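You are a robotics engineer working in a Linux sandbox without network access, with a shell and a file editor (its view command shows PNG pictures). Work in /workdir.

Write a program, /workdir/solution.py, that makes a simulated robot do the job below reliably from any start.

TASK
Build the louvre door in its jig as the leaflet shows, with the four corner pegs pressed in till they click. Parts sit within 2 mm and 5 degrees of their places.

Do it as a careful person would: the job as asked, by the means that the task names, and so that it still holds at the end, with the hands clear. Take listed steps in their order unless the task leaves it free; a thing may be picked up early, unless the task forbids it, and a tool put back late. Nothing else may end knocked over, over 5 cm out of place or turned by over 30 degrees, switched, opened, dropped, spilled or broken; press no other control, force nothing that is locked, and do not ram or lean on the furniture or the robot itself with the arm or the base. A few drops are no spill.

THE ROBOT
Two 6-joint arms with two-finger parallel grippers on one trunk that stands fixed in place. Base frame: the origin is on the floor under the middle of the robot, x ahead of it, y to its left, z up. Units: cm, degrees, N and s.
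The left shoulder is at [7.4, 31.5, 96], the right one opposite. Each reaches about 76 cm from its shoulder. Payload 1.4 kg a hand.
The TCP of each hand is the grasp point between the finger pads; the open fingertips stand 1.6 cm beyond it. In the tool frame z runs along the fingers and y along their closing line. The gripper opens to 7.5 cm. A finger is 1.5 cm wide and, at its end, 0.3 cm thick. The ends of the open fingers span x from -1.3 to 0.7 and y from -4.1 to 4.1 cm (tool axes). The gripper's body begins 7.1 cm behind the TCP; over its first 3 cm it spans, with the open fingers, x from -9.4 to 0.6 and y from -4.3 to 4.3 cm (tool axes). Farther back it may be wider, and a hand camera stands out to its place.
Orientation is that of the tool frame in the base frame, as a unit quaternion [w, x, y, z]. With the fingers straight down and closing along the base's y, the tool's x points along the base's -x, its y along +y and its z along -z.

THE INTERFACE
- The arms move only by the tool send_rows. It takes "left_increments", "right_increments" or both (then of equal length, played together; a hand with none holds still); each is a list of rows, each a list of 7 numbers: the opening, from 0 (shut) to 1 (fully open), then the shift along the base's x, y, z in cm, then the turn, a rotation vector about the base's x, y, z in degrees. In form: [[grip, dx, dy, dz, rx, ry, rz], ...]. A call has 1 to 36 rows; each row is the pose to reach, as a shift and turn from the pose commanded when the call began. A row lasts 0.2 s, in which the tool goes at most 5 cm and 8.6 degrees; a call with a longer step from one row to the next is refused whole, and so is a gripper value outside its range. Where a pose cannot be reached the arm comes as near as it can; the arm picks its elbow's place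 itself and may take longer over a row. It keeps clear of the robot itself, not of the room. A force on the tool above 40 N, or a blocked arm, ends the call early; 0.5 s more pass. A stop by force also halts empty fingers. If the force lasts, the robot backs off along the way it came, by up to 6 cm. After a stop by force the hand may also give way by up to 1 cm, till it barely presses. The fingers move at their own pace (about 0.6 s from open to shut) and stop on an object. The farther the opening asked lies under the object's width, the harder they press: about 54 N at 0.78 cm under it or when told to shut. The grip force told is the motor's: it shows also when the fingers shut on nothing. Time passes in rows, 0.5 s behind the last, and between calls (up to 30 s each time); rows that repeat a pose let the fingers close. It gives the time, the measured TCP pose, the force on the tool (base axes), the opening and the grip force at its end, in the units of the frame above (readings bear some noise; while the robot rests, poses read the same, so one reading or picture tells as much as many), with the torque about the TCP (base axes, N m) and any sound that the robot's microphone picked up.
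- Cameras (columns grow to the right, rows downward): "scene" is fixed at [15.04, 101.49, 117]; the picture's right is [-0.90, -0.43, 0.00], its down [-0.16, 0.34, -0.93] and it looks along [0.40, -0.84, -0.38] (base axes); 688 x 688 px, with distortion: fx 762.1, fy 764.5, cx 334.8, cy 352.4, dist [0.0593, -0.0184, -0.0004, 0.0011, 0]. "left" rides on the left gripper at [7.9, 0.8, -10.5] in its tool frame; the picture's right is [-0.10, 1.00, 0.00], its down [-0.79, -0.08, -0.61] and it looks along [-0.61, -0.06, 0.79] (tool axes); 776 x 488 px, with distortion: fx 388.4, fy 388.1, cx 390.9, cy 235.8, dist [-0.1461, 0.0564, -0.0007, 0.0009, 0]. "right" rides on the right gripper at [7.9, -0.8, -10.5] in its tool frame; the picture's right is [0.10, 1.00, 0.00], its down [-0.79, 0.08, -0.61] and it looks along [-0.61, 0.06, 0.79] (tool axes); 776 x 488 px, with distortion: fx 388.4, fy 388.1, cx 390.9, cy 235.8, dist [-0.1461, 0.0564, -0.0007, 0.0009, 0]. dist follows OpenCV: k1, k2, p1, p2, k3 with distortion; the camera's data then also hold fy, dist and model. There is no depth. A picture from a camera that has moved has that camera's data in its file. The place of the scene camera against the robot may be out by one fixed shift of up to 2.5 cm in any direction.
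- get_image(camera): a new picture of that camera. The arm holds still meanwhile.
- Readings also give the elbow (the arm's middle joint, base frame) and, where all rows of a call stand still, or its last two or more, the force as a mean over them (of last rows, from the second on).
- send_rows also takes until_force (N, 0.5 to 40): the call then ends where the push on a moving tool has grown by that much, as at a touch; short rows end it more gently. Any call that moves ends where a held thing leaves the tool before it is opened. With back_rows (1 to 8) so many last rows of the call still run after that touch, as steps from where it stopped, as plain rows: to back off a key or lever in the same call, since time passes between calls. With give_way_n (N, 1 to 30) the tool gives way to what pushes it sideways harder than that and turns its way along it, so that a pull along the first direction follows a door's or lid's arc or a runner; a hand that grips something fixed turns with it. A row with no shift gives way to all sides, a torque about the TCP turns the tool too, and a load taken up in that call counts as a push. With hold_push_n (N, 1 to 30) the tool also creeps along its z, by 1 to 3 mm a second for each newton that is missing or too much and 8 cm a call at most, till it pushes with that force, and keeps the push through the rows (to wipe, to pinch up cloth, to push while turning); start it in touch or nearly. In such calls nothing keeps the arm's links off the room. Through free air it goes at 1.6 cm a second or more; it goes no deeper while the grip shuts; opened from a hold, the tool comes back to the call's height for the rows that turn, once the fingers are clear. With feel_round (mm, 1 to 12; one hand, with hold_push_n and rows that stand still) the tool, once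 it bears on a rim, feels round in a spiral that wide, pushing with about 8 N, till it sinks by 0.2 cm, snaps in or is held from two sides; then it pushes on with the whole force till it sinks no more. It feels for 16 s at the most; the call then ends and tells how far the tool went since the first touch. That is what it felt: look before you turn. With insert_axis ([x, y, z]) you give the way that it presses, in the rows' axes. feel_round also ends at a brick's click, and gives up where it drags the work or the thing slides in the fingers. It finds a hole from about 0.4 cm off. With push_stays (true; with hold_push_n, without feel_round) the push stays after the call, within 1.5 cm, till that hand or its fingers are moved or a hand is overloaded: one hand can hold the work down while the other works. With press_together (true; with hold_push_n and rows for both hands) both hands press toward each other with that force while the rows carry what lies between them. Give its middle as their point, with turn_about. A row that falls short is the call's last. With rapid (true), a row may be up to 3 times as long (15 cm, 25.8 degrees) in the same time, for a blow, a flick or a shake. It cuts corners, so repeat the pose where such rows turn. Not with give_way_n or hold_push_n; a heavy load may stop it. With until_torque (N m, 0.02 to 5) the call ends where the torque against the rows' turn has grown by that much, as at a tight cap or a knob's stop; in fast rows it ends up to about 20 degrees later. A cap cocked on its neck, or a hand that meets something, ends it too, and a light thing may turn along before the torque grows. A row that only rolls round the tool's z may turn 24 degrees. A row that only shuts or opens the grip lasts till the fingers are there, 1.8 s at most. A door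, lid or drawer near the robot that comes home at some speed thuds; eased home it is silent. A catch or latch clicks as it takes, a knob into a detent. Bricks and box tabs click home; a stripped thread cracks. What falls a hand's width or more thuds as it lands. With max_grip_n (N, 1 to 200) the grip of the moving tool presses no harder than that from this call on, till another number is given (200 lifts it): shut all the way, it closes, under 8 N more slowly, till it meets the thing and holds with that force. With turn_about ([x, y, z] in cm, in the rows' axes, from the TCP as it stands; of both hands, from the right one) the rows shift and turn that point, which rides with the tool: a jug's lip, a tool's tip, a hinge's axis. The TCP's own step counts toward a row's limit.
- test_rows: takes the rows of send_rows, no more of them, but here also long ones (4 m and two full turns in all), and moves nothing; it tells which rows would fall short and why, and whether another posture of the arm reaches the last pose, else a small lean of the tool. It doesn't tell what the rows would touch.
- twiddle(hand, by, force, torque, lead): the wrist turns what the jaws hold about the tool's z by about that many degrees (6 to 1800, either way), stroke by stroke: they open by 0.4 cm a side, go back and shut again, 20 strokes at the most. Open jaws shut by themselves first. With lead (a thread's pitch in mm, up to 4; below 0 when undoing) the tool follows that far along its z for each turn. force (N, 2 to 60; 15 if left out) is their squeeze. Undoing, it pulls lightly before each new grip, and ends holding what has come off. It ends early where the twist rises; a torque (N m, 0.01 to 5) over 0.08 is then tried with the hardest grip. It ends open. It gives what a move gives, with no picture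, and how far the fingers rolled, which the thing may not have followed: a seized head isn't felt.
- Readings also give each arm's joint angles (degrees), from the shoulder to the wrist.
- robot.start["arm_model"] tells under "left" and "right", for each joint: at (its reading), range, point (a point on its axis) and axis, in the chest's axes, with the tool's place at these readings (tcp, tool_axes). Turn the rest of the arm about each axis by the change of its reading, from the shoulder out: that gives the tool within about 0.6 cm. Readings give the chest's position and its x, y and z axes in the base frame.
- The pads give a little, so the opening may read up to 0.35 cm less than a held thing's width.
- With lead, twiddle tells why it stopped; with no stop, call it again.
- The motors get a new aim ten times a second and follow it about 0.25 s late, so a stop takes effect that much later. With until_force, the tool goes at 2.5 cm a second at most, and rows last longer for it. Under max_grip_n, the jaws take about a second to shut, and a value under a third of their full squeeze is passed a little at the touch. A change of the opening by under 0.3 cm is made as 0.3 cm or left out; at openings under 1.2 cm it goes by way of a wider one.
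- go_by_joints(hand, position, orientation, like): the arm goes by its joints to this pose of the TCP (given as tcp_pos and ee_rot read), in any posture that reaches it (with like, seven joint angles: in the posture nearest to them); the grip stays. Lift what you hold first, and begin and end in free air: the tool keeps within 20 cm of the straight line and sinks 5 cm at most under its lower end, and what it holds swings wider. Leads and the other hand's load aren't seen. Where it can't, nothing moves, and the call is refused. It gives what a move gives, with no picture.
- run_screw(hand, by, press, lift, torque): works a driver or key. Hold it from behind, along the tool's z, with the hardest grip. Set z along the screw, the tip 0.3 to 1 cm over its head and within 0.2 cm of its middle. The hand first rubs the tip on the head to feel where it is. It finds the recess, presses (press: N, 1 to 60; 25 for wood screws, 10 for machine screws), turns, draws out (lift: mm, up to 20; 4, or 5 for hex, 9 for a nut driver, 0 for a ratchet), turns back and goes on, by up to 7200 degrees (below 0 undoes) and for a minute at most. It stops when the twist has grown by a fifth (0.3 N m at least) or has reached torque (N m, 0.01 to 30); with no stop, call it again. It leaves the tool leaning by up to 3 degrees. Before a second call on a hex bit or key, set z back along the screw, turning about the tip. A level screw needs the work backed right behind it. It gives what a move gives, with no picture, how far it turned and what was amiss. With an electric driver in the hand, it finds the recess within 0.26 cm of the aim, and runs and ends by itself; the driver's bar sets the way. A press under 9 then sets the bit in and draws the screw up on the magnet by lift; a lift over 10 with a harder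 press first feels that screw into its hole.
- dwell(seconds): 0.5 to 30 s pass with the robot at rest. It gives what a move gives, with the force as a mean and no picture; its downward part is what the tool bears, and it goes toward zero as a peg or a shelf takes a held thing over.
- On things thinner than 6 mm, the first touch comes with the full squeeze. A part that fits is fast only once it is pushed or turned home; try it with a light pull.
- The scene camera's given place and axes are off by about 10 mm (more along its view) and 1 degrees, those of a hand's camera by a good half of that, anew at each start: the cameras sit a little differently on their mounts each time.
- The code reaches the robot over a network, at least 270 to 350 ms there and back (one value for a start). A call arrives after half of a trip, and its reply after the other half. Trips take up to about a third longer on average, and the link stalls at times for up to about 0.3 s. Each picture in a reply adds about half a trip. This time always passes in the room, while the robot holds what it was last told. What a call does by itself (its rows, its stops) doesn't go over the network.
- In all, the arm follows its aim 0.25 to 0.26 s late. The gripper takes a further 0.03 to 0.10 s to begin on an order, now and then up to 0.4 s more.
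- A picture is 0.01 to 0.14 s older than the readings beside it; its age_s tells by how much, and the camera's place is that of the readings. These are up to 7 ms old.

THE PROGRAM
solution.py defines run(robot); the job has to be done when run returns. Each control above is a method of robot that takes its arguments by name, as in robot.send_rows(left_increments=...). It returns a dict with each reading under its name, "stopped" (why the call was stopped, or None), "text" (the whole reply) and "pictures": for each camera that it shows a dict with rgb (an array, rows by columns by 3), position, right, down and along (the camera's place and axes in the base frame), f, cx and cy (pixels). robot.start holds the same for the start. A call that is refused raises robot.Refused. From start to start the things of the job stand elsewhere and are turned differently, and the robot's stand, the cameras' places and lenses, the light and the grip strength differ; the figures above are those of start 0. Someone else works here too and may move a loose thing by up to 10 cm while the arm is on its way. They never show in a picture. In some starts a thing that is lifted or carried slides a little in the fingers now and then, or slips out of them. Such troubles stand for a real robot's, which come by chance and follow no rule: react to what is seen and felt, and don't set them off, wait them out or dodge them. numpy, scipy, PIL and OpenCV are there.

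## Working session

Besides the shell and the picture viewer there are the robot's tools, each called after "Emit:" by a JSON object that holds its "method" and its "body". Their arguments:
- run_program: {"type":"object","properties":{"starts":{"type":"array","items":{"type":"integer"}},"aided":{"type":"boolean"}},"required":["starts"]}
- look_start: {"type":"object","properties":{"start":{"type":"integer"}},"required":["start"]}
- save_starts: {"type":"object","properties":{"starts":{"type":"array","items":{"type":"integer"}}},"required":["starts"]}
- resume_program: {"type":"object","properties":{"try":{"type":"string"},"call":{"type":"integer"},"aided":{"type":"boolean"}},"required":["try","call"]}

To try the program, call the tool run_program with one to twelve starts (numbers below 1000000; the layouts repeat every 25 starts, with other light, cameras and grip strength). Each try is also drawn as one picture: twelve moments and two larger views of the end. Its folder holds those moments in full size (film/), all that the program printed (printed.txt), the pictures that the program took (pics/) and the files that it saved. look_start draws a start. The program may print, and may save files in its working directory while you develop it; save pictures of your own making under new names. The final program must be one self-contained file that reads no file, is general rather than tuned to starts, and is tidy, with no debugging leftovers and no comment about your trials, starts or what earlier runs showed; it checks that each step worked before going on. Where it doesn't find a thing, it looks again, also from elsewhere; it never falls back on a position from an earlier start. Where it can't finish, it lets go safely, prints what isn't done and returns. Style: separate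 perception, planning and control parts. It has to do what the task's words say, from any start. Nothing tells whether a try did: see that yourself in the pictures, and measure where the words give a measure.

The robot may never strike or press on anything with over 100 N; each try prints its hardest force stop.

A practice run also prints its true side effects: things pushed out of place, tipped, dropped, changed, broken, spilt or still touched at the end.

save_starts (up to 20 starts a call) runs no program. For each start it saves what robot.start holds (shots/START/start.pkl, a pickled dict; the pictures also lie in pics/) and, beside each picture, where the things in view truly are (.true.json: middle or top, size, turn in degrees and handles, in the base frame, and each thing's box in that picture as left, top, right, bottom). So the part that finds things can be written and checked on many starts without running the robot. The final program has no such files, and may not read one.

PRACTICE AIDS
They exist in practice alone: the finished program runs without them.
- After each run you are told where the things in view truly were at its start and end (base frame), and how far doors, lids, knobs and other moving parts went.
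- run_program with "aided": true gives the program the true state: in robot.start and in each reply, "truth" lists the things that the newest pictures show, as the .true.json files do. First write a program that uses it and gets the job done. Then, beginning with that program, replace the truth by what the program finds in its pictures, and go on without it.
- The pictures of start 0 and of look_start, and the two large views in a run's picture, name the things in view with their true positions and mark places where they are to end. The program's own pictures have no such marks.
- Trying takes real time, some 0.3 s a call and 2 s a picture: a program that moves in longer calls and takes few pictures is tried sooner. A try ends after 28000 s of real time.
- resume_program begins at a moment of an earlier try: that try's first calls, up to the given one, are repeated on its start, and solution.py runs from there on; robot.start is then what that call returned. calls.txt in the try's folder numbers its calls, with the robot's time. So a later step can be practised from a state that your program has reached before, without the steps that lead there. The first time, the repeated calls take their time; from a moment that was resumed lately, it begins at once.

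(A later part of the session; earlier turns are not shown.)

```bash
cd /workdir; cat src/f_planning.py
```

```text
# ======================================================================================
# Planning: clearances, routes, viewpoints
# ======================================================================================

HOVER, DRAW_BACK = 4.5, 10.0
FINGERTIPS = shift(z=FINGER_TIP)
UNDER_CHEST = CHEST + CHEST.moved(shift(z=-4.5))


def pointing(yaw=0.0, pitch=0.0, roll=0.0):
    """Fingers down with the camera on the -x side; a positive pitch lowers the camera's side."""
    return turn(z=yaw) @ turn(x=roll) @ turn(y=180 - pitch)


@functools.cache
def gripper_cloud(opening):
    """Balls that cover the gripper, its camera and the wrist: x, y, z and radius, in the tool frame."""
    balls = []
    along, rear, thick = np.array(FINGER_SECTIONS)[::-1].T
    for z in (1.6, 1.1, 0.6, 0.0, -0.6, -1.2, -2, -3, -4, -5, -6.1):
        back, out = np.interp(z, along, rear), np.interp(z, along, thick)
        balls += [(x, side * (opening / 2 + y), z, 0.05 * (FINGER_TIP - z))
                  for x in np.linspace(back, FINGER_FRONT, 4) for y in (0, out) for side in BOTH]
    balls += [(x, y, z, 0.7) for x in (0.4, -3, -6, -9.2) for y in (-4.2, 0, 4.2) for z in (-7.2, -10)]
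    balls += [(-4.4, 0, -13, 3.6), (-4.4, 0, -17, 5.5), (1, 0, -12, 1.0), (4.5, 0, -11.5, 1.2), (8.3, 0, -11, 2.1)]
    return np.array(balls)


def gripper_blocks(opening):
    """Boxes that cover the gripper, its camera and the wrist, in the tool frame."""
    blocks = Blocks.box((-9.6, -4.8, -22), (1, 4.8, -6.1)) + Blocks.box((0, -2, -13.5), (10.5, 2, -9))
    along, rear, thick = np.array(FINGER_SECTIONS)[::-1].T
    for side, z in itertools.product(BOTH, np.arange(-6.1, 1, 1.1)):
        blocks += Blocks.box((np.interp(z, along, rear), side * opening / 2, z),
                             (FINGER_FRONT, side * (opening / 2 + np.interp(z, along, thick)), z + 1.1))
    return blocks


def clearance(tool, opening, obstacles, load=None):
    """The least gap between the obstacles and the gripper, or the points that it carries."""
    balls = gripper_cloud(round(opening, 1))
    if load is not None:
        balls = np.vstack([balls, np.c_[load, np.zeros(len(load))]])
    return (obstacles.near(tool[:3, 3], 26).distance(apply(tool, balls[:, :3])) - balls[:, 3]).min()


def working_gap(scene, hand, tool, opening, obstacles):
    """The clearance at a pose that is come to from above; the robot keeps off its chest by what its motors read."""
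    gap = clearance(tool, opening, obstacles)
    if gap > 0 and clearance(tool, opening, UNDER_CHEST) < 4:
        return min(gap, clearance(scene.calibration.as_read(hand, tool), opening, UNDER_CHEST) - 0.8)
    return gap


def joint_path(hand, stations, step=3.5, swing=6.0):
    """Tool poses, one to a row, that pass through these joint angles."""
    path = []
    for start, end in zip(stations, stations[1:]):
        probes = [forward(hand, joints) for joints in np.linspace(start, end, 7)]
        moves = np.array([to_twist(inverse(a) @ b) for a, b in zip(probes, probes[1:])])
        rows = 6 * max(np.linalg.norm(moves[:, :3], axis=1).max() / step,
                       np.linalg.norm(moves[:, 3:], axis=1).max() / swing)
        path += [forward(hand, joints) for joints in np.linspace(start, end, int(rows) + 2)[1:]]
    return path


def routes(hand, start, end):
    """Ways from one pose to another, from the shortest to the widest."""
    def raised(tool, height, inward):
        joints = backward(hand, shift(z=height) @ tool)
        joints += np.array([0, -1, 1, 0, 0, 0]) * (inward + max(0, 28 - joints[2]) / 2)
        return np.clip(joints, JOINT_LOW + 2, JOINT_HIGH - 2)

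    first, last = backward(hand, start), backward(hand, end)
    yield joint_path(hand, [first, last])
    for height, inward in ((2, 0), (4, 0), (7, 0), (5, 6), (10, 0), (10, 10), (14, 20)):
        yield joint_path(hand, [first, raised(start, height, inward), raised(end, height, inward), last])


def viewpoints(target, distance, yaw, pitch=0.0, roll=0.0):
    """Tool poses whose camera sees the target above the fingertips, from the wanted one outward."""
    options = sorted(itertools.product(range(0, -181, -15), BOTH, range(-30, 51, 5), (1, 0.85, 0.7, 1.2)),
                     key=lambda o: (o[0] / 35) ** 2 + ((o[2] - pitch) / 15) ** 2 + ((o[3] - 1) / 0.2) ** 2)
    for aside, side, dip, share in options:
        eye_line = shift(*(share * distance * rot(y=-22) @ (0, 0, -1) - (7.9, 0, -10.5)))
        yield pose(target) @ pointing(yaw + side * aside, dip, roll) @ eye_line


# ======================================================================================
# Planning: how to take a part so that it can be put where it is wanted
# ======================================================================================

@dataclasses.dataclass
class Plan:
    cost: float
    hand: str
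    part: Part
    held: np.ndarray        # the part's pose in the tool frame
    width: float
    opening: float
    roll: float             # of the fingers against the part, as they meet it
    target: np.ndarray = None  # the part's pose in the jig's frame; none if it is to be handed over
    seat: Seat = None       # none if the part is only to be laid down
    has_slid: bool = False

    @property
    def points(self):
        return apply(self.held, np.vstack([self.part.kind.corners, self.part.kind.shape.points[::3]]))


def rest_frames(part):
    """Frames in the part whose z points up and whose y crosses it, each with the half width and the half height."""
    length, width, depth = part.kind.size
    if part.kind is not PEG:
        quarter = max(range(4), key=lambda k: (part.pose @ turn(x=90 * k))[2, 2] + 0.3 * (k == 0))
        return [(part.pose @ turn(x=90 * quarter) @ end, *((depth, width) if quarter % 2 else (width, depth)))
                for end in END_FOR_END]
    if abs(part.pose[2, 0]) > 0.7:
        return [(pose(part.pose[:3, 3], rot(z=yaw)), width, length) for yaw in range(0, 360, 15)]
    lying = part.pose @ turn(x=np.degrees(np.arctan2(-part.pose[2, 1], part.pose[2, 2])))
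    return [(lying @ turn(z=yaw), length if yaw % 180 else width, depth) for yaw in range(0, 360, 90)]


def grip_choices(kind, width, height, for_seat):
    """The pitches, the slants (roll and yaw) and the shifts along the part with which it may be met.

    A slat or a peg may be met at a slant; it turns square to the fingers as they shut.
    A lying peg is stood up by taking it with the hand leaning one way, and leaning the hand the other way.
    """
    pitches, square = range(-40, 41, 5), [(0, 0)]
    if kind is not PEG:
        rolls = (0, 10, -10, 16, -16, 20, -20, 27, -27, 33, -33) if width < 0.4 else (0,)
        if kind is SLAT and width > 0.4:
            return () if for_seat else pitches, [(0, 0), (6, 0), (-6, 0)], (0, -1.5, -3, -6, -9, 1.2, 3.5)
        if kind is STRIP:  # keep off the blocks that it rests on, or the fingers would take the whole tray
            return pitches, square, (0, -1.5, -3, -4.5)
        return pitches, [(roll, 0) for roll in rolls], (0, -1.5, -3, -4.5, 1.2)
    if height > 1:
        return pitches, square, (0,)
    if for_seat:
        return (37, 41, 45) if width < 1 else (), square, (0.45,)
    if width > 1:
        return (*range(-30, 43, 6), 45, 48), [(0, 0), (0, 12), (0, -12)], (0,)
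    return pitches, list(itertools.product((0, 12, -12), (0, 25, -25))), (0, 0.8, -0.8)


def grips(part, seat):
    """Ways to take the part from above, for this seat or for none.

    Each entry is one pose of the part in the shut fingers, with its width and the ways to come by it: cost, tool pose, roll.
    """
    kind, for_seat = part.kind, seat is not None
    for frame, width, height in rest_frames(part):
        pitches, slants, changes = grip_choices(kind, width, height, for_seat)
        lowest = max(height - (seat or kind).grip_depth, 0.03 - height)
        ground = frame[2, 3] - height - (width * abs(frame[2, 1]) if kind is STRIP else 0)
        pivot = frame @ shift(z=0 if kind is PEG else (lowest + height) / 2)
        swings = np.array([pivot @ turn(z=yaw) @ turn(x=roll) @ inverse(pivot) for roll, yaw in slants])
        tips = np.array([(x, y * (width + 0.7), FINGER_TIP, 1) for x in (FINGER_FRONT, FINGER_REAR) for y in BOTH])
        lifts = (0, 0.2, 0.4) if kind is PEG and not for_seat and 0.15 < abs(part.pose[2, 0]) <= 0.7 else (0,)
        for pitch, change, lift in itertools.product(pitches, changes, lifts):
            corner = max(FINGER_FRONT * np.sin(np.radians(pitch)), FINGER_REAR * np.sin(np.radians(pitch)))
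            ahead = 0.85 * np.sin(np.radians(pitch)) if kind is PEG and width > 1 else -kind.grip_offset
            square = frame @ shift(ahead - change, 0, lowest + corner + lift) @ pointing(0, pitch) @ inverse(FINGERTIPS)
            tools = swings @ square
            tools[:, 2, 3] += np.maximum(0, ground + 0.03 - (tools[:, 2] @ tips.T).min(1))
            cost = ((pitch + 5) / 20) ** 2 + (change / min(1.5, kind.size[0] / 2.5)) ** 2 + 12 * lift
            if kind is PEG and width > 1:  # taken by its ends, a peg that leans on something tips up
                cost += 1 + (part.pose[2, 0] / 0.09) ** 2
            if kind is PEG and for_seat and height < 1:
                cost = (45 - pitch) / 8
            yield inverse(square) @ part.pose, 2 * width, cost + np.abs(slants) @ (1 / 4, 1 / 6), tools, np.array(slants)[:, 0]


def loosening(part, tool, roll):
    """The moves that free a slat from its slots while fingers that meet it with this roll hold it lightly.

    Twisted by more than its play, it would take the rack along: it is levered out about its other end, which holds the rack down.
    """
    if part.way_out[2] < 0.95 or abs(roll) < 12:
        return np.array([shift(*1.6 * part.way_out)])
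    end = -np.sign((inverse(level(part.pose)) @ tool @ FINGERTIPS)[0, 3])
    corner = level(part.pose) @ shift(8.5 * end, 0, -1.3)
    return np.array([corner @ shift(z=-sink) @ turn(y=end * angle) for angle, sink in ((5, 0.2), (14, 0.25))]) @ inverse(corner)


def reach_costs(calibration, hand, tools):
    """The cost of working near the joints' limits at these poses and just above them."""
    room = np.minimum(calibration.room(hand, tools), calibration.room(hand, shift(z=3) @ tools))
    stretch = np.linalg.norm(tools[..., :3, 3] - arm_base(hand), axis=-1) / 300
    return np.where((room > 3) & (tools[..., 2, 2] < -0.5), (np.maximum(14 - room, 0) / 5) ** 2 + stretch, np.inf)


def gap_cost(gap):
    return np.inf if gap < 0.02 else 8 * max(0, 0.45 - gap)


def picks(scene, part, hand, seat, obstacles):
    """For each pose of the part in the shut fingers, the best way to come by it; the plans have no target yet."""
    for hold, width, costs, tools, rolls in grips(part, seat):
        costs, best = costs + reach_costs(scene.calibration, hand, tools), None
        for failed in scene.failed_grips:
            costs += 4 * np.exp(-np.square((tools - failed) / (0.35, 0.35, 0.35, 3)).sum((1, 2)))
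        for k in np.argsort(costs):
            if costs[k] >= (best.cost if best else np.inf):
                break
            if part.kind is SLAT and scene.calibration.room(hand, loosening(part, tools[k], rolls[k])[-1] @ tools[k]) < 1:
                continue
            gaps = [(working_gap(scene, hand, tools[k], width + 2 * margin, obstacles), margin) for margin in (0.7, 0.5, 0.3)]
            gap, margin = max(gaps, key=lambda entry: min(entry[0] + 0.1, entry[1]))
            if (cost := costs[k] + gap_cost(gap)) < (best.cost if best else np.inf):
                best = Plan(cost, hand, part, inverse(tools[k]) @ part.pose, width, width + 2 * margin, rolls[k])
        if best:
            yield best, hold


def best_delivery(scene, hand, options, targets, extras, seat, obstacles, limit=np.inf):
    """The best of these ways to take a part, with the best of these poses in the jig's frame to bring it to; or None."""
    if not options:
        return None
    best, places = None, np.array(targets)[None] @ inverse(np.array([hold for _, hold in options]))[:, None]
    total = reach_costs(scene.calibration, hand, scene.jig @ places) / (2 if seat else 1)
    total += np.array([plan.cost for plan, _ in options])[:, None] + extras
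    for k, t in np.transpose(np.unravel_index(np.argsort(total, None)[:3000], total.shape)):
        plan = options[k][0]
        if total[k, t] >= limit:
            break
        gap = working_gap(scene, hand, scene.jig @ places[k, t], plan.width + 0.6, obstacles)
        cost = total[k, t] + gap_cost(gap + 0.8 * (plan.part.kind is SLAT))
        if seat and cost < limit:
            cost += reach_costs(scene.calibration, hand, scene.jig @ seat.stations(places[k, t])[:2]).max()
        if cost < limit:
            best, limit = dataclasses.replace(plan, cost=cost, target=targets[t], seat=seat), cost
    return best


def best_plan(scene, part, targets, extras=0, seat=None, without=()):
    """The best way to move a part to one of these poses in the jig's frame with one grip, or None."""
    obstacles, best = scene.obstacles(part, *without), None
    for hand in HANDS:
        options = list(picks(scene, part, hand, seat, obstacles))
        best = best_delivery(scene, hand, options, targets, extras, seat, obstacles, best.cost if best else np.inf) or best
    return best


def plan_to_seat(scene, part, seat, without=()):
    """The camera comes very low when a lying peg is taken for its seat; only over the jig is that known to be safe.

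    A strip that leans on its dowels can be held by a corner only.
    """
    risk = 12 * (part.kind is PEG and not scene.over_jig(part.pose))
    risk += 10 * (part.kind is STRIP and tilt(part.pose) > 20)
    return best_plan(scene, part, seat.poses, risk, seat, without)


def meeting_costs(calibration, hand, tools):
    """The cost of meeting the other hand at these poses, from straight behind them and with the wrist on its own side."""
    room = np.minimum(calibration.room(hand, tools), calibration.room(hand, tools @ shift(z=-DRAW_BACK)))
    wrists = tools[:, :3, 3] - tools[:, :3, :3] @ WRIST_TO_TCP
    fine = (room > 6) & (wrists[:, 1] * SIDE[hand] > 7) & (wrists[:, 0] > 24) & (wrists[:, 2] > 92)
    return np.where(fine, (np.maximum(25 - room, 0) / 12) ** 2 + (1 + tools[:, 2, 2]) / 2, np.inf)


def plan_hand_over(scene, load, seat):
    """The other hand's plan to take a held part over in the air and bring it to this seat, or None."""
    kind, taker, giver = load.part.kind, OTHER[load.hand], gripper_blocks(load.width + 1.6)
    places = np.tile(np.eye(4), (12000, 1, 1))
    places[:, :3, :3] = Rotation.random(len(places), random_state=0).as_matrix()
    places[:, :3, 3] = RANDOM.uniform((32, -5, 94), (44, 5, 100), (len(places), 3))
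    giving = meeting_costs(scene.calibration, load.hand, places @ inverse(load.held))
    places, giving, options = places[giving < np.inf], giving[giving < np.inf], []
    for (grip, width, costs, _, _), same in itertools.product(grips(Part(kind, np.eye(4), None), seat), kind.symmetries[::2]):
        hold = grip @ same
        gap = min(clearance(load.held @ inverse(hold) @ shift(z=-back), width + 1.8, giver) for back in (0, 2, HOVER))
        if costs[0] < 5 and gap > 0.5 and len(places):
            total = costs[0] + giving + meeting_costs(scene.calibration, taker, places @ inverse(hold)) + max(0, 1.5 - gap)
            options.append((Plan(total.min(), taker, Part(kind, places[total.argmin()], None), hold, width, width + 1.8, 0), hold))
    return best_delivery(scene, taker, options, seat.poses, 0, seat, scene.obstacles(load.part))


def plans_by_hand_over(scene, part, seat):
    """Ways to take a part so that the other hand can take it over."""
    for hand in HANDS:
        options = sorted(picks(scene, part, hand, None, scene.obstacles(part)), key=lambda option: option[0].cost)
        for plan, hold in options[:12:4]:
            if onward := plan_hand_over(scene, dataclasses.replace(plan, held=hold), seat):
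                yield dataclasses.replace(plan, cost=plan.cost + onward.cost + 3)
                break


def spare_place(scene, load):
    """A handy place to put a part down: the first slot of the rack that is free, or where the first stile lay."""
    kind = load.part.kind
    if kind is SLAT:
        places = [place for place in scene.vacated[SLAT] if scene.loose().distance(place[None, :3, 3])[0] > 0.8][:1]
    else:
        first, (place, *_) = next(iter(scene.vacated.items()))
        places = [level(place, place[2, 3] - first.size[2] - kind.shape.points[:, 2].min()) @ shift(x) @ turn(z=yaw)
                  for x in (-5, 0, 5) for yaw in (0, 15, -15)]
    places = np.array([place @ same for place in places for same in kind.symmetries])
    return places[np.argmin(reach_costs(scene.calibration, load.hand, places @ inverse(load.held)))]


def resting_places(kind):
    """Where a part can be laid down on the jig's panel for a new grip."""
    if kind is PEG:
        return [shift(x, y, PANEL + PegShape.RADIUS) @ turn(z=yaw)
                for x in (-6, -2, 2, 6) for y in (-3.5, 0, 3.5) for yaw in range(0, 180, 30)]
    if kind in (RAIL, LEFT_STILE, RIGHT_STILE):
        return [shift(x, y, PANEL + kind.size[2]) @ end
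                for x in (0, 1.5, -1.5) for y in (0, 3.5, -3.5) for end in END_FOR_END[:3 - len(kind.symmetries)]]
    return []


def ways_on(scene, seat):
    """The poses in which a part for this seat can be laid down, and the cost of the way on from each of them."""
    kind, others = seat.kind, scene.known(seat.kind)
    obstacles, ways = scene.obstacles(*others), []
    for place in resting_places(kind):
        resting = Part(kind, scene.jig @ place, None)
        if obstacles.distance(apply(shift(z=0.5) @ resting.pose, kind.corners)).min() > 0.35 \
                and (plan := plan_to_seat(scene, resting, seat, others)):
            ways += [(place @ same, plan.cost + 1.2) for same in kind.symmetries]
    return zip(*ways) if ways else ((), ())


def plan_next(scene, seat):
    """The next move for this seat; a part that lies on the jig comes first, since it is in the way."""
    parts = scene.known(seat.kind)
    return plan_move(scene, seat, [part for part in parts if scene.over_jig(part.pose)]) or plan_move(scene, seat, parts)


def plan_move(scene, seat, parts):
    """The cheapest move that brings one of these parts to this seat, or on its way there."""
    for pushed_aside in ((), parts) if seat.kind is PEG else ((),):
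        plans = [plan for part in parts if (plan := plan_to_seat(scene, part, seat, pushed_aside))]
        if parts and min((plan.cost for plan in plans), default=np.inf) > (6 if seat.kind is PEG else 2):
            targets, onward = ways_on(scene, seat)
            plans += [plan for part in parts if targets and (plan := best_plan(scene, part, targets, onward, None, pushed_aside))]
        if seat.kind is not PEG and min((plan.cost for plan in plans), default=np.inf) > 9:
            plans += [plan for part in parts[:3] for plan in plans_by_hand_over(scene, part, seat)]
        if plans:
            return min(plans, key=lambda plan: plan.cost)
    return None


def centred(kind, held):
    """A part's pose in the tool frame once the fingers have shut on it."""
    across = max(held[:3, :3].T, key=lambda axis: abs(axis[1]))
    if kind is PEG and abs(held[1, 0]) < 0.7:
        across = np.cross(held[:3, 0], np.cross((0, 1, 0), held[:3, 0]))
    swing = Rotation.align_vectors([(0, 1, 0)], [across * np.sign(across[1])])[0].as_matrix()
    square = shift(z=1) @ pose(matrix=swing) @ shift(z=-1) @ held
    return shift(y=-square[1, 3]) @ square


# ======================================================================================
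# Planning: pressing and sliding parts, and shifting and turning the jig
# ======================================================================================

CORNER_WIDTH = 1.19
JIG_CORNERS = [shift(x * end, y * side, 0.2) @ turn(z=yaw)
               for x, y, yaw in ((15.19, 9.3, 90), (12.3, 12.19, 0)) for end in BOTH for side in BOTH]


def plan_press(scene, point):
    """The best hand and tool pose whose shut fingertips bear on this point; point and pose are in the jig's frame."""
    options = list(itertools.product(range(0, 360, 15), range(0, 46, 5)))
    tools = np.array([shift(*point) @ pointing(yaw, pitch) @ inverse(FINGERTIPS) for yaw, pitch in options])
    costs = [((np.array(options)[:, 1] - 5) / 12) ** 2 + reach_costs(scene.calibration, hand, scene.jig @ tools)
             + reach_costs(scene.calibration, hand, shift(z=-4) @ scene.jig @ tools) for hand in HANDS]
    obstacles = scene.obstacles()
    for h, k in np.transpose(np.unravel_index(np.argsort(costs, None), np.shape(costs))):
        if costs[h][k] < np.inf and working_gap(scene, HANDS[h], shift(z=2) @ scene.jig @ tools[k], 0, obstacles) > 1.2:
            return HANDS[h], tools[k]
    raise Trouble("the place to press on is out of reach")


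def way_clear(scene, part):
    """The shortest shift that gives the fingers room on both sides of a part; zero if there is no better place."""
    def room(way):
        passing = min(obstacles.distance(outline + share * way).min() for share in (0.3, 0.6, 1))
        return min(obstacles.distance(flanks + way).min(), 1.8) - 0.1 * np.linalg.norm(way) - 9 * (passing < -0.2)

    obstacles, (frame, width, height) = scene.obstacles(part), rest_frames(part)[0]
    flanks, outline = (apply(frame, [(x, side * width, height - 0.3) for x in np.linspace(-length, length, 9) for side in BOTH])
                       for length in (5, part.kind.size[0]))
    return max((rot(z=angle) @ (distance, 0, 0) for distance in (0, 1.2, 2, 3, 5) for angle in range(0, 360, 30)), key=room)


def jig_handles(scene):
    """Where the jig can be held: frames in it whose y crosses the handle at the fingertips, and the handle's width."""
    stiles, rails, _, _, strips = scene.steps
    handles = [(corner, CORNER_WIDTH) for corner in JIG_CORNERS[:4]]
    handles += [(seat.taken @ shift(x, 0, 0.2), 3.6) for seat in stiles if seat.taken is not None for x in (-7, 0)]
    handles += [(seat.taken @ shift(z=z), 3.6) for seat in rails if seat.taken is not None for z in (-0.3, 0.5)]
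    return [(frame @ end, width) for frame, width in handles for end in END_FOR_END]


def working_place(scene, seat):
    """The nearest place for the jig at which the arms reach this seat, and it can't tip over the bench's edge."""
    (x, y), first_jig = scene.jig[:2, 3], scene.first_jig
    square = 90 * round(heading(scene.jig) / 90)
    y = y if square else np.clip(y, first_jig[1, 3] - 1.2, first_jig[1, 3] + 1.2)
    mat = max([first_jig[0, 3]] + [tray.pose[0, 3] for tray in scene.known(TRAY)])
    nearest, farthest = max(36.7, mat - 14), min(39.8 + abs(y) / 3, 38 + 0.38 * abs(abs(y) - 9.7))
    if seat.kind in (SLAT, STRIP) or seat.kind is PEG and (scene.jig @ seat.pose)[0, 3] < x:
        nearest = max(nearest, mat - 9.5)
    if seat.kind in (SLAT, STRIP):
        nearest, farthest = max(nearest, 39.6 * (seat.kind is SLAT)), 44
    return shift(max(min(x, farthest), nearest), y, JIG_FLOOR) @ turn(z=square + np.clip(heading(scene.jig) - square, -4, 4))


def jig_miss(place, goal):
    corners = [(16 * end, 13 * side, 0) for end in BOTH for side in BOTH]
    return np.linalg.norm(apply(place, corners) - apply(goal, corners), axis=1).max()


def plan_haul(scene, goal, hands):
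    """The stroke that brings the jig nearest to the goal: hand, tool pose in the jig's frame, opening, last tool pose; or None."""
    obstacles, strokes = scene.obstacles(), []
    for (frame, width), pitch, share in itertools.product(jig_handles(scene), (0, -15, 15, 30), (1, 0.55)):
        tool = frame @ shift(z=0.012 * abs(pitch)) @ pointing(0, pitch) @ inverse(FINGERTIPS)
        start, end = scene.jig @ tool, between(scene.jig, goal, share) @ tool
        lever, way = np.cross((0, 0, 1), (start - scene.jig)[:3, 3]), (end - start)[:3, 3]
        slide = np.linalg.solve(np.eye(3) + np.outer(lever, lever) / 15 ** 2, way)
        yaw = np.degrees(lever @ slide / 15 ** 2)
        miss = jig_miss(shift(*slide) @ scene.jig @ turn(z=yaw), goal)
        strokes += [(miss + abs(pitch) / 40 - frame[2, 3] * (frame[2, 3] < 1.5) / 5
                     + reach_costs(scene.calibration, hand, np.array([start, end])).sum() / 3, hand, tool, width, end)
                    for hand in hands]
    for cost, hand, tool, width, end in sorted(strokes, key=lambda stroke: stroke[0]):
        for margin in (0.6, 0.25):
            if cost < np.inf and working_gap(scene, hand, scene.jig @ tool, width + 2 * margin, obstacles) > 0.05 \
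                    and working_gap(scene, hand, end, width + 2 * margin, scene.fixtures) > 0.5:
                return hand, tool, width + 2 * margin, end
    return None


def carrying_grip(scene, hand, corner, way):
    """The cost and the tool's poses for holding this corner while the jig goes this way; it may swivel in the fingers."""
    paths, costs, obstacles = [], [], scene.fixtures + scene.loose()
    for end, first, last in itertools.product(END_FOR_END, (-15, 0, 10, 20), (-15, 0, 10, 20, 30)):
        paths.append(way @ [corner @ end @ shift(z=0.012 * abs(pitch)) @ pointing(0, pitch) @ inverse(FINGERTIPS)
                            for pitch in np.linspace(first, last, len(way))])
        room = scene.calibration.room(hand, paths[-1]).min()
        costs.append((max(0, 18 - room) / 5) ** 2 + (abs(first) + abs(last - first)) / 15 if room > 3 else np.inf)
    for k in np.argsort(costs):
        if costs[k] < np.inf and all(working_gap(scene, hand, tool, CORNER_WIDTH + 1.2, obstacles) > 0.3 for tool in paths[k]):
            return costs[k], paths[k]
    return np.inf, None


def plan_turn(scene):
    """How both hands lift the jig by opposite corners and give it about a quarter turn toward the leaflet's view of it.

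    Gives the poses of each hand's tool on the way, or None.
    """
    def free_round(place):
        return min(loose.distance(apply(place, JIG.points)).min(), 1.6)

    loose, best, least = scene.loose(), None, np.inf
    shares = np.r_[0, 0, 0, 0, np.linspace(0, 1, 22), 1, 1, 1, 1, 1]
    heights = np.r_[0, 1, 2.2, 3.6, 5 + 4 * np.sin(np.linspace(0, np.pi, 22)), 3.6, 2.5, 1.5, 0.5, 0]
    squares = (90, -90) if abs(heading(scene.jig)) > 135 else (0,)
    for square, askew, x in itertools.product(squares, (0, 6, -6, 13, -13, 20, -20), (41, 40, 39)):
        end = max((shift(x, scene.first_jig[1, 3] + y, JIG_FLOOR) @ turn(z=square + askew)
                   for y in sorted(np.arange(-4, 4.1, 0.5), key=abs)), key=free_round)
        way = np.array([shift(z=height) @ between(scene.jig, end, share) for share, height in zip(shares, heights)])
        for corner in JIG_CORNERS:
            if (way @ corner - way)[:, 1, 3].min() > 2:
                costs, paths = zip(*(carrying_grip(scene, hand, half @ corner, way) for hand, half in zip(HANDS, END_FOR_END)))
                if (cost := sum(costs) + abs(askew) / 8 + 2 * (41 - x) + 10 * (1.6 - free_round(end))) < least:
                    best, least = dict(zip(HANDS, paths)), cost
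                    LOG("   turn", square + askew, end[:2, 3], round(free_round(end), 1), corner[:2, 3], np.array(costs), [path[[0, -1], 2, 2] for path in paths])  # dev
    return best
```

```bash
cd /workdir; cat src/j_handler.py src/h_control.py
```

```text
# ======================================================================================
# Control: taking, laying down, inserting and pressing parts, and shifting the jig
# ======================================================================================

class Lost(Trouble):
    """A part is not where it should be."""

    def __init__(self, kind, near):
        super().__init__(f"a {kind.name} was lost")
        self.kind, self.near = kind, near


class Handler:
    def __init__(self, rig, scout):
        self.rig, self.scout, self.scene = rig, scout, rig.scene
        self.strokes, self.barred = 0, []

    def pick(self, plan):
        """Take the part and lift it; from then on plan.held is its pose in the tool frame."""
        scene, part, kind = self.scene, plan.part, plan.part.kind
        away = part.way_out
        hover = shift(*away * HOVER) @ part.pose @ inverse(plan.held)
        if kind is STRIP and self.rig.can_go(plan.hand, hover @ shift(2.4), plan.opening):
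            hover = hover @ shift(2.4)  # from there both its ends are in view
        arm = self.rig.go(plan.hand, hover, plan.opening)
        place = scene.sight_close(arm.look(), part, scene.obstacles(part))
        scene.parts.remove(part)
        if place is None and not part.sought:
            raise Lost(kind, part.pose[:3, 3])
        if place is None and kind is not PEG:
            raise Trouble(f"what looked like a {kind.name} is none")
        part.pose = part.pose if place is None else place
        tool = part.pose @ inverse(plan.held)
        above = shift(*away * (kind.grip_depth + 0.5)) @ tool
        arm.move(above)
        arm.settle(above, tolerance=0.18)
        on_ground = abs(part.pose[2, 0]) < 0.7 if kind is PEG else away is UP and tilt(part.pose) > 20
        if on_ground:
            part.pose = shift(z=-arm.touch_down(tool)) @ part.pose
        else:
            arm.move(tool, step=0.8)
            arm.settle(tool, tolerance=0.2, tries=2)
        LOG("    at grip", to_twist(inverse(tool) @ arm.tool))  # dev
        if on_ground and kind is STRIP or plan.roll and kind is SLAT:
            arm.grip(0, max_grip_n=3)
            LOG(f"    light width {arm.width:.2f}", to_twist(inverse(tool) @ arm.tool))  # dev
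        plan.held = centred(kind, inverse(arm.tool) @ part.pose)
        if plan.roll and kind is SLAT:
            arm.trace(loosening(part, tool, plan.roll) @ tool, step=0.5)
        arm.grip(0, max_grip_n=200)
        if not arm.holds(plan.width):
            LOG(f"    width {arm.width:.2f}")  # dev
            scene.failed_grips.append(tool)
            arm.grip(max(plan.opening, arm.width + 0.6))
            arm.move(shift(*away * HOVER) @ tool)
            raise Lost(kind, part.pose[:3, 3])
        scene.load = plan
        scene.vacated.setdefault(kind, []).append(part.pose)
        arm.move(shift(*away * HOVER) @ tool, step=1.2)
        if kind is SLAT and plan.width < 1 or kind is not PEG and scene.over_jig(part.pose):
            part.pose = spare_place(scene, plan)
        self.check_load()

    def check_load(self):
        load = self.scene.load
        arm = self.rig.arms[load.hand]
        if arm.width < load.width - 0.4:
            self.scene.load = None
            raise Lost(load.part.kind, (arm.tool @ load.held)[:3, 3])

    def carry(self, tool):
        """Bring the held part to this pose of the tool, and see how it sits in the fingers; gives a picture from there."""
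        scene, load = self.scene, self.scene.load
        arm = self.rig.go(load.hand, shift(z=1.0) @ tool @ shift(-1.2 if load.part.kind is SLAT else 1.0, 0.6, 0))
        before = arm.look()
        arm.move(tool)
        view = arm.look()
        self.check_load()
        load.has_slid |= scene.sight_load(view.in_common(before))
        return view

    def hand_over(self, seat):
        """Let the other hand take the held part, in a way that suits this seat."""
        scene, load = self.scene, self.scene.load
        plan = plan_hand_over(scene, load, seat)
        if plan is None:
            self.put_back()
            raise Trouble(f"the {seat.name} cannot be handed over")
        LOG("== hand over", round(plan.cost, 1), plan.part.pose[:3, 3], (plan.part.pose @ inverse(load.held))[:3, 2], (plan.part.pose @ inverse(plan.held))[:3, 2], "held", plan.held[:3, 3], plan.held[:3, 0])  # dev
        self.carry(plan.part.pose @ inverse(load.held))
        giver, taker = self.rig.arms[load.hand], self.rig.arms[plan.hand]
        part = Part(seat.kind, giver.tool @ load.held, spread(0.7, 0.7, 0.7, 3, 3, 3))
        others, tool = gripper_blocks(load.width).moved(giver.tool), part.pose @ inverse(plan.held)
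        self.rig.join(plan.hand, tool @ shift(z=-DRAW_BACK), plan.opening, part.blocks)
        for back in (HOVER + 2, HOVER - 1):
            taker.move(tool @ shift(z=-back))
            place = scene.sight_close(taker.look(), part, others.moved(part.pose @ inverse(giver.tool @ load.held)))
            if place is None:
                taker.move(tool @ shift(z=-DRAW_BACK))
                raise Trouble(f"the {seat.name} is not seen in the other hand")
            part.pose, part.cov, tool = place, spread(0.1, 0.1, 0.1, 1, 1, 1), place @ inverse(plan.held)
        taker.settle(tool @ shift(z=-2.2), tolerance=0.18)
        taker.move(tool, step=0.8)
        taker.settle(tool, tolerance=0.2, tries=2)
        plan.held = centred(seat.kind, inverse(taker.tool) @ part.pose)
        LOG("    at grip", to_twist(inverse(tool) @ taker.tool))  # dev
        taker.grip(0, max_grip_n=200)
        taken = taker.holds(plan.width)
        leaver = giver if taken else taker
        leaver.grip(leaver.width + 1.6)
        leaver.move(leaver.tool @ shift(z=-DRAW_BACK))
        if not taken:
            raise Trouble(f"the other hand did not get hold of the {seat.name}")
        plan.part.pose, scene.load = spare_place(scene, plan), plan
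        self.check_load()

    def sight_target(self, tool, sure):
        """Look at the held part and at the door from this pose; gives the picture and the jig's pose as it shows it."""
        view = self.carry(tool)
        return view, self.scout.sight_jig(view, 0.5 if sure else 0.7)

    def release(self, away):
        """Ease off, open and draw back this way."""
        load, self.scene.load = self.scene.load, None
        arm = self.rig.arms[load.hand]
        tool = arm.tool
        arm.move(tool)
        arm.grip(load.width + (0.5 if load.part.kind is SLAT else 1.2))
        arm.move(shift(*away * HOVER) @ tool, step=1.0)
        return arm.look()

    def lay_down(self, place):
        """Put the held part down with this pose, and see how it has come to lie."""
        load, kind = self.scene.load, self.scene.load.part.kind
        arm = self.rig.go(load.hand, shift(z=HOVER / 2) @ place @ inverse(load.held))
        arm.settle(shift(z=HOVER / 2) @ place @ inverse(load.held))
        arm.move(shift(z=-0.35) @ place @ inverse(load.held), step=0.7)
        self.check_load()
        view = self.release(UP)
        part = Part(kind, place, carry_spread(spread(0.4, 0.8, 0.04, 0.5, 0.5, 1 + 10 / kind.size[0]), pose(matrix=place[:3, :3].T @ level(place)[:3, :3])))
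        fit = self.scene.follow(part, [view], self.scene.obstacles())
        LOG(f"    laid v{view.number}", fit and (fit.count, round(fit.share, 2), to_twist(inverse(place) @ fit.pose)))  # dev
        if fit is None:
            raise Lost(kind, place[:3, 3])
        self.scene.add(part)

    def relay(self, sure):
        """Lay the held part on the jig's panel."""
        load = self.scene.load
        _, jig = self.sight_target(shift(z=HOVER) @ self.scene.jig @ load.target @ inverse(load.held), sure)
        self.lay_down(jig @ load.target)

    def put_back(self):
        """Put the held part down where it was taken."""
        load = self.scene.load
        self.carry(shift(z=HOVER) @ load.part.pose @ inverse(load.held))
        self.lay_down(load.part.pose)

    def insert(self, sure):
        """Lead the held part into its seat and let go of it there."""
        scene, load = self.scene, self.scene.load
        seat, kind = load.seat, load.part.kind

        def home():
            return seat.turned_like(seat.pose, load.target)

        def stations(jig):
            return jig @ seat.stations(home() @ inverse(load.held))

        def off():  # dev
            t, p = jig @ home(), arm.tool @ load.held  # dev
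            s = (jig @ seat.pose)[:3, :3]  # dev
            return np.r_[s.T @ (p[:3, 3] - t[:3, 3]), s.T @ rotvec(p[:3, :3] @ t[:3, :3].T)]  # dev

        arm = self.rig.arms[load.hand]
        aside = shift(-1.8 * (kind is SLAT))  # a slat's pale end is seen best against the dark panel
        for _ in range({SLAT: 1, PEG: 3, STRIP: 3}.get(kind, 2)):  # a slat that hangs up swivels in the fingers, and has to be taken anew
            view, jig = self.sight_target(shift(z=1.0) @ stations(scene.jig)[0] @ aside, sure)
            scene.sight_guides(view, jig, seat)
            above, *onward = path = stations(jig)
            if load.has_slid and not all(map(arm.reaches, path)):
                break
            arm.move(above, step=0.8)
            arm.settle(above, apply(load.held, kind.corners), tolerance=0.15)
            LOG("   above  ", off())  # dev
            for count, tool in enumerate(onward):
                if not (arm.push(tool, -3 * UP) if kind is PEG and count else arm.move(tool, step=0.4)):
                    break
                LOG("   station", off())  # dev
            self.check_load()
            shown, away = scene.sight_strained(arm.look()), jig[:3, :3] @ seat.way_out
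            LOG("   DEPTH", seat.name, round(seat.height_of(inverse(jig) @ arm.tool @ load.held), 2), shown is not None and round(seat.height_of(inverse(shown) @ arm.tool @ load.held), 2))  # dev
            if seat.height_of(inverse(jig if shown is None else shown) @ arm.tool @ load.held) < seat.drop:
                seat.note(seat.pose)
                return self.release(away)
            seat.misses += 1
            arm.move(shift(*away * ((above - arm.tool)[:3, 3] @ away + 1)) @ arm.tool, step=0.8)
        self.put_back()
        raise Trouble(f"the {seat.name} does not go in")

    def press(self, point):
        """Press on a point of the door with the shut fingertips; gives a picture from there and whether it clicked."""
        hand, tool = plan_press(self.scene, point)
        arm = self.rig.go(hand, shift(z=3) @ scene.jig @ tool, opening=0)
        tool = self.scout.sight_jig(arm.look()) @ tool
        arm.move(shift(z=0.7) @ tool)
        arm.settle(shift(z=0.7) @ tool)
        clicked = arm.press(tool)
        arm.move(arm.tool, step=1.0)
        arm.move(shift(z=3) @ tool, step=1.0)
        return arm.look(), clicked

    def slide(self, part, way):
        """Slide a part this way with the shut fingertips on its top, and see where it has got to."""
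        scene, ahead, (_, _, height) = self.scene, way / np.linalg.norm(way), rest_frames(part)[0]
        hand, tool = plan_press(scene, apply(inverse(scene.jig), part.pose[:3, 3] + height * UP - 0.5 * ahead))
        tool = scene.jig @ tool
        arm = self.rig.go(hand, shift(z=3) @ tool, opening=0)
        arm.settle(shift(z=1) @ tool)
        tool = shift(z=-arm.touch_down(tool)) @ tool
        for share in np.linspace(0, 1, 5):
            arm.push(shift(*share * (way + 0.3 * ahead)) @ tool, 3 * (share > 0) * ahead - 7 * UP)
            LOG("   slide", (arm.tool - tool)[:3] @ FINGERTIPS[:, 3], arm.force)  # dev
        arm.move(arm.tool)
        arm.move(shift(z=3) @ arm.tool, step=1.0)
        scene.parts.remove(part)
        self.scout.search(part.kind, part.pose[:3, 3] + way)

    def grasp_jig(self, arm, tool):
        """From above it, see where the jig is and grip it with this pose of the tool in its frame; gives the jig's pose or None."""
        jig = self.scene.sight_jig(arm.look())
        if jig is not None:
            arm.move(shift(z=2) @ jig @ tool)
            arm.settle(shift(z=2) @ jig @ tool)
            arm.move(jig @ tool, step=0.8)
            arm.settle(jig @ tool, tolerance=0.2, tries=2)
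            arm.grip(0, max_grip_n=200)
        return jig

    def turn_jig(self):
        """Lift the empty jig with both hands and turn it toward the way that the leaflet shows it."""
        scene, arms, opening = self.scene, self.rig.arms, CORNER_WIDTH + 1.2
        paths = plan_turn(scene)
        if paths is None:
            raise Trouble("the jig cannot be turned round")
        grips = {hand: inverse(scene.jig) @ path[0] for hand, path in paths.items()}
        self.rig.go("right", shift(z=HOVER) @ paths["right"][0], opening)
        self.rig.join("left", shift(z=HOVER) @ paths["left"][0], opening)
        try:
            if all(self.grasp_jig(arm, grips[hand]) is not None and arm.holds(CORNER_WIDTH) for hand, arm in arms.items()):
                paths = {hand: path @ inverse(path[0]) @ arms[hand].tool for hand, path in paths.items()}
                send({arms[hand]: list(map(arms[hand].as_read, path)) for hand, path in paths.items()})
                for hand, arm in arms.items():
                    LOG("   turned", hand, round(arm.width, 2), to_twist(inverse(paths[hand][-1]) @ arm.tool), arm.force)  # dev
                    if arm.holds(CORNER_WIDTH):
                        arm.move(shift(z=(paths[hand][-1] - arm.tool)[2, 3]) @ arm.tool, step=0.8)
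                        scene.calibration.forget_jig(arm.tool @ inverse(grips[hand]))
        finally:
            for arm in arms.values():
                arm.grip(opening)
                arm.move(shift(z=HOVER) @ arm.tool, step=1.0)
        self.scout.find_jig("left")

    def shift_jig(self, seat):
        """Slide the jig on its mat, stroke by stroke, to where the arms reach this seat."""
        scene = self.scene
        for tolerance in (1.6, 1.0, 1.0, 1.2, 1.6):
            goal, free = working_place(scene, seat), [hand for hand in HANDS if self.rig.carried(hand) is None]
            if jig_miss(scene.jig, goal) < tolerance or sum(jig_miss(place, goal) < 1.5 for place in self.barred) > 1:
                return
            if self.strokes > 24 or not (stroke := plan_haul(scene, goal, free)):
                return
            LOG("   jig", scene.jig[:2, 3], round(heading(scene.jig), 1), "miss", round(jig_miss(scene.jig, goal), 1))  # dev
            hand, tool, opening, end = stroke
            self.strokes += 1
            arm = self.rig.go(hand, shift(z=HOVER) @ scene.jig @ tool, opening)
            jig = self.grasp_jig(arm, tool)
            if jig is not None:
                held = inverse(arm.tool) @ jig
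                if arm.haul(end @ inverse(jig @ tool) @ arm.tool):
                    self.barred.append(goal)
                scene.calibration.forget_jig(arm.tool @ held)
                arm.grip(opening)
                arm.move(shift(z=HOVER) @ arm.tool, step=1.0)
            self.scout.find_jig(hand)


# ======================================================================================
# Control: one arm with its gripper and camera
# ======================================================================================

FULL_OPENING, NARROW = 7.5, 1.3
FLEX = 0.08  # cm per N by which the arm bends without its motors reading it
JOINT_LAG = np.array([0.1, 0.33, 0.15, 0.2, 0.2, 0.1])


def send(moves, **options):
    """One call for one arm or for both in step, each with its poses as read; gives the number of rows, or 0 if any fell short."""
    robot, aims = next(iter(moves)).robot, {arm: arm.aim for arm in moves}
    rows = {f"{arm.hand}_increments": arm.rows(readings) for arm, readings in moves.items()}
    try:
        reply = robot.send_rows(**rows, **options)
    except robot.Refused as refusal:
        for arm in moves:
            arm.aim = aims[arm]
        raise Trouble(f"a move was refused: {refusal}") from refusal
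    fell_short = reply["stopped"] or any("out of reach" in key for key in reply)
    for arm in moves:
        arm.note(reply)
        if fell_short:
            arm.aim, arm.lead = arm.reading, np.zeros(6)
    return 0 if fell_short else min(map(len, rows.values()))


class Arm:
    """Moves are given as true poses of the tool; the calibration turns them into what the motors read."""

    def __init__(self, robot, hand, calibration):
        self.robot, self.hand, self.calibration = robot, hand, calibration
        self.note(robot.start)
        self.aim, self.lead, self.opening = self.reading, np.zeros(6), self.width
        self.given_mount = inverse(self.reading) @ picture_pose(robot.start["pictures"][hand])
        self.mount = self.given_mount

    def note(self, reply):
        w, x, y, z = reply[f"{self.hand}_ee_rot"]
        self.reading = pose(reply[f"{self.hand}_tcp_pos"], Rotation.from_quat([x, y, z, w]).as_matrix())
        self.width, self.force, self.reply = reply[f"{self.hand}_gripper_width"], reply[f"{self.hand}_contact_force"], reply

    @property
    def tool(self):
        return self.calibration.truly(self.hand, self.reading)

    def as_read(self, tool):
        return self.calibration.as_read(self.hand, tool)

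    def reaches(self, tool, room=2.0):
        return joint_room(backward(self.hand, self.as_read(tool))) > room

    def rows(self, readings):
        """Rows for as many of these poses as one call takes; each joint is led by what friction holds it back."""
        def led(reading):
            joints = backward(self.hand, reading)
            return forward(self.hand, joints + self.lead) @ inverse(forward(self.hand, joints)) @ reading

        start, rows = led(self.aim), []
        for reading in readings[:36]:
            if np.linalg.norm(rotvec(reading[:3, :3] @ start[:3, :3].T)) > 125:
                break
            change = backward(self.hand, reading) - backward(self.hand, self.aim)
            self.aim, self.lead = reading, np.clip(self.lead + 2 * change, -JOINT_LAG, JOINT_LAG)
            at = led(reading)
            rows.append(np.r_[self.opening / FULL_OPENING, at[:3, 3] - start[:3, 3], rotvec(at[:3, :3] @ start[:3, :3].T)])
        return np.round(rows, 4).tolist()

    def play(self, readings, **options):
        """Send these poses as rows; tells whether they all ran."""
        while readings:
            if not (count := send({self: readings}, **options)):
                return False
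            readings = readings[count:]
        return True

    def trace(self, tools, step=2.0, **options):
        """Go through these poses in straight lines."""
        return self.play(self.bridge(map(self.as_read, tools), step), **options)

    def move(self, tool, step=2.0, **options):
        return self.trace([tool], step, **options)

    def miss(self, tool, points):
        return np.linalg.norm(apply(self.tool, points) - apply(tool, points), axis=1).max()

    def settle(self, tool, points=((0, 0, FINGER_TIP),), tolerance=0.12, tries=4):
        """In free air: correct the aim until these points of the tool are where they should be."""
        for _ in range(tries):
            if self.miss(tool, points) < tolerance:
                break
            self.aim = between(self.aim, self.reading, 0.65)
            self.move(tool)

    def push(self, tool, force):
        """Aim so far beyond this pose that the fingertips, held there, push with this force."""
        reading = self.as_read(tool)
        joints = backward(self.hand, reading)
        aim = forward(self.hand, joints + give(self.hand, joints, force)) @ inverse(forward(self.hand, joints)) @ reading
        return self.play(self.bridge([aim], 0.6))

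    def touch_down(self, tool):
        """Lower the tool to this pose and on, till it bears on something; tells how much lower that lay."""
        for depth in (0.45, 0.85, 1.25):
            self.move(shift(z=-depth) @ tool, step=0.5)
            sunk = tool[2, 3] - self.tool[2, 3]
            if sunk < depth - 0.22:
                break
        return max(0.0, sunk - 0.3)

    def haul(self, end):
        """Drag what the fingers hold to this pose, with up to 20 N; tells whether it was held back by more."""
        start = wanted = here = self.tool
        way, force = (end - start)[:3, 3], np.zeros(3)
        length = np.linalg.norm(way)
        for _ in range(int(length) + 16):
            here = shift(*-FLEX * force) @ self.tool
            gone = (here - start)[:3, 3] @ way / length
            force += 1.5 * (wanted - here)[:3, 3]
            LOG("   haul", round(gone, 1), force, (wanted - here)[:3, 3], self.force)  # dev
            wanted = between(start, end, np.clip((gone + 1.2) / length, 0, 1))
            if gone > length - 0.25 or np.linalg.norm(force) > 20 or not self.push(shift(*FLEX * force) @ wanted, force):
                break
        self.move(here, step=1.0)
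        return np.linalg.norm(force) > 20

    def press(self, tool):
        """Bear down from this pose ever harder, following what gives way; tells whether it clicked."""
        wanted, force = tool, 0.0
        for _ in range(24):
            force = max(0.0, force + 6 * min(0.55, self.tool[2, 3] - wanted[2, 3]))
            wanted = shift(z=self.tool[2, 3] - 0.55 - tool[2, 3]) @ tool
            moved = self.push(wanted, -force * UP)
            LOG("   press", round(force, 1), apply(self.tool, (0, 0, 1.6)) - apply(tool, (0, 0, 1.6)), self.force)  # dev
            if "snap" in self.reply.get("heard", ""):
                return True
            if not moved or force > 42 or self.force[2] > 32 or np.linalg.norm((self.tool - tool)[:2] @ FINGERTIPS[:, 3]) > 1.6:
                break
        return False

    def holds(self, width):
        """Whether the shut fingers have something of this width between them; the pads give a little."""
        return abs(self.width - width + 0.12) < 0.3

    def grip(self, opening, **options):
        self.opening = opening
        self.play([self.aim], **options)

    def travel(self, tool, obstacles, load, opening):
        """Go by the shortest free way to a pose (a little lower, if need be), carrying these points or else with this opening."""
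        def gap(reading, width=max(self.width, opening)):
            return min(clearance(self.calibration.truly(self.hand, reading), width, obstacles, load), clearance(reading, width, CHEST))

        ends = [self.as_read(shift(z=-drop) @ tool) for drop in (0, 0.8, 1.6, 2.4)]
        end = next((end for end in ends if joint_room(backward(self.hand, end)) > 0.5 and (end is ends[0] or gap(end) > 0.3)), ends[0])
        needed, tried = min(1.2, gap(self.aim) - 0.1, gap(end) - 0.1), []
        for path in routes(self.hand, self.aim, end):
            tried.append((min(map(gap, path)), path))
            if tried[-1][0] > needed:
                break
        least, path = max(tried, key=lambda entry: entry[0])
        if least < min(needed, 0):
            raise Trouble("no free way for the arm")
        rows = self.bridge(path + [end])
        if load is None:  # the fingers close up only once nothing is between them
            hemmed_in = list(itertools.takewhile(lambda row: gap(row, opening) < 0.5, [self.aim, *rows[:-1]]))
            if opening < self.width - 0.3 and hemmed_in and self.play(rows[:len(hemmed_in)]):
                rows = rows[len(hemmed_in):]
            self.opening = opening
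        if not self.play(rows):
            if load is not None or "left the tool" not in str(self.reply["stopped"]):
                self.back_off()
                raise Trouble("the arm was stopped on its way")
            self.travel(tool, obstacles, load, opening)

    def back_off(self):
        """Move a little toward where the arm has most room."""
        out = (self.tool[:3, 3] - arm_base(self.hand)) * (1, 1, 0)
        out *= np.sign(32 - np.linalg.norm(out)) / np.linalg.norm(out)
        return any(self.move(shift(*way) @ self.tool) for way in (3 * out + 2.5 * UP, 4 * out, 3 * UP))

    def bridge(self, path, step=4.3):
        """The same path with rows put in where a step is too long."""
        rows = [self.aim]
        for reading in path:
            move = to_twist(inverse(rows[-1]) @ reading)
            count = int(max(np.linalg.norm(move[:3]) / step, np.linalg.norm(move[3:]) / min(6.8, 3 * step))) + 1
            rows += [between(rows[-1], reading, row / count) for row in range(1, count + 1)]
        return rows[1:]

    def look(self):
        picture = self.robot.get_image(camera=self.hand)["pictures"][self.hand]
        self.reading = picture_pose(picture) @ inverse(self.given_mount)
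        return View(picture, self.tool, self.mount, self.width, self.hand, self.reading)

    def find_camera(self, pictures):
        """Find where the camera truly sits from the fingers in these pictures, each given with its opening."""
        prior = carry_spread(spread(0.3, 0.3, 0.8, 0.35, 0.35, 0.35), self.given_mount)
        place, cov = np.eye(4), prior
        for picture, opening in pictures:
            fit = locate(View(picture, np.eye(4), self.given_mount), finger_shape(self.hand, opening), place, cov, searches=4)
            if fit.share > 0.6:
                place, cov = fit.pose, fit.cov
        self.mount = inverse(place) @ self.given_mount
        return cov is not prior
```

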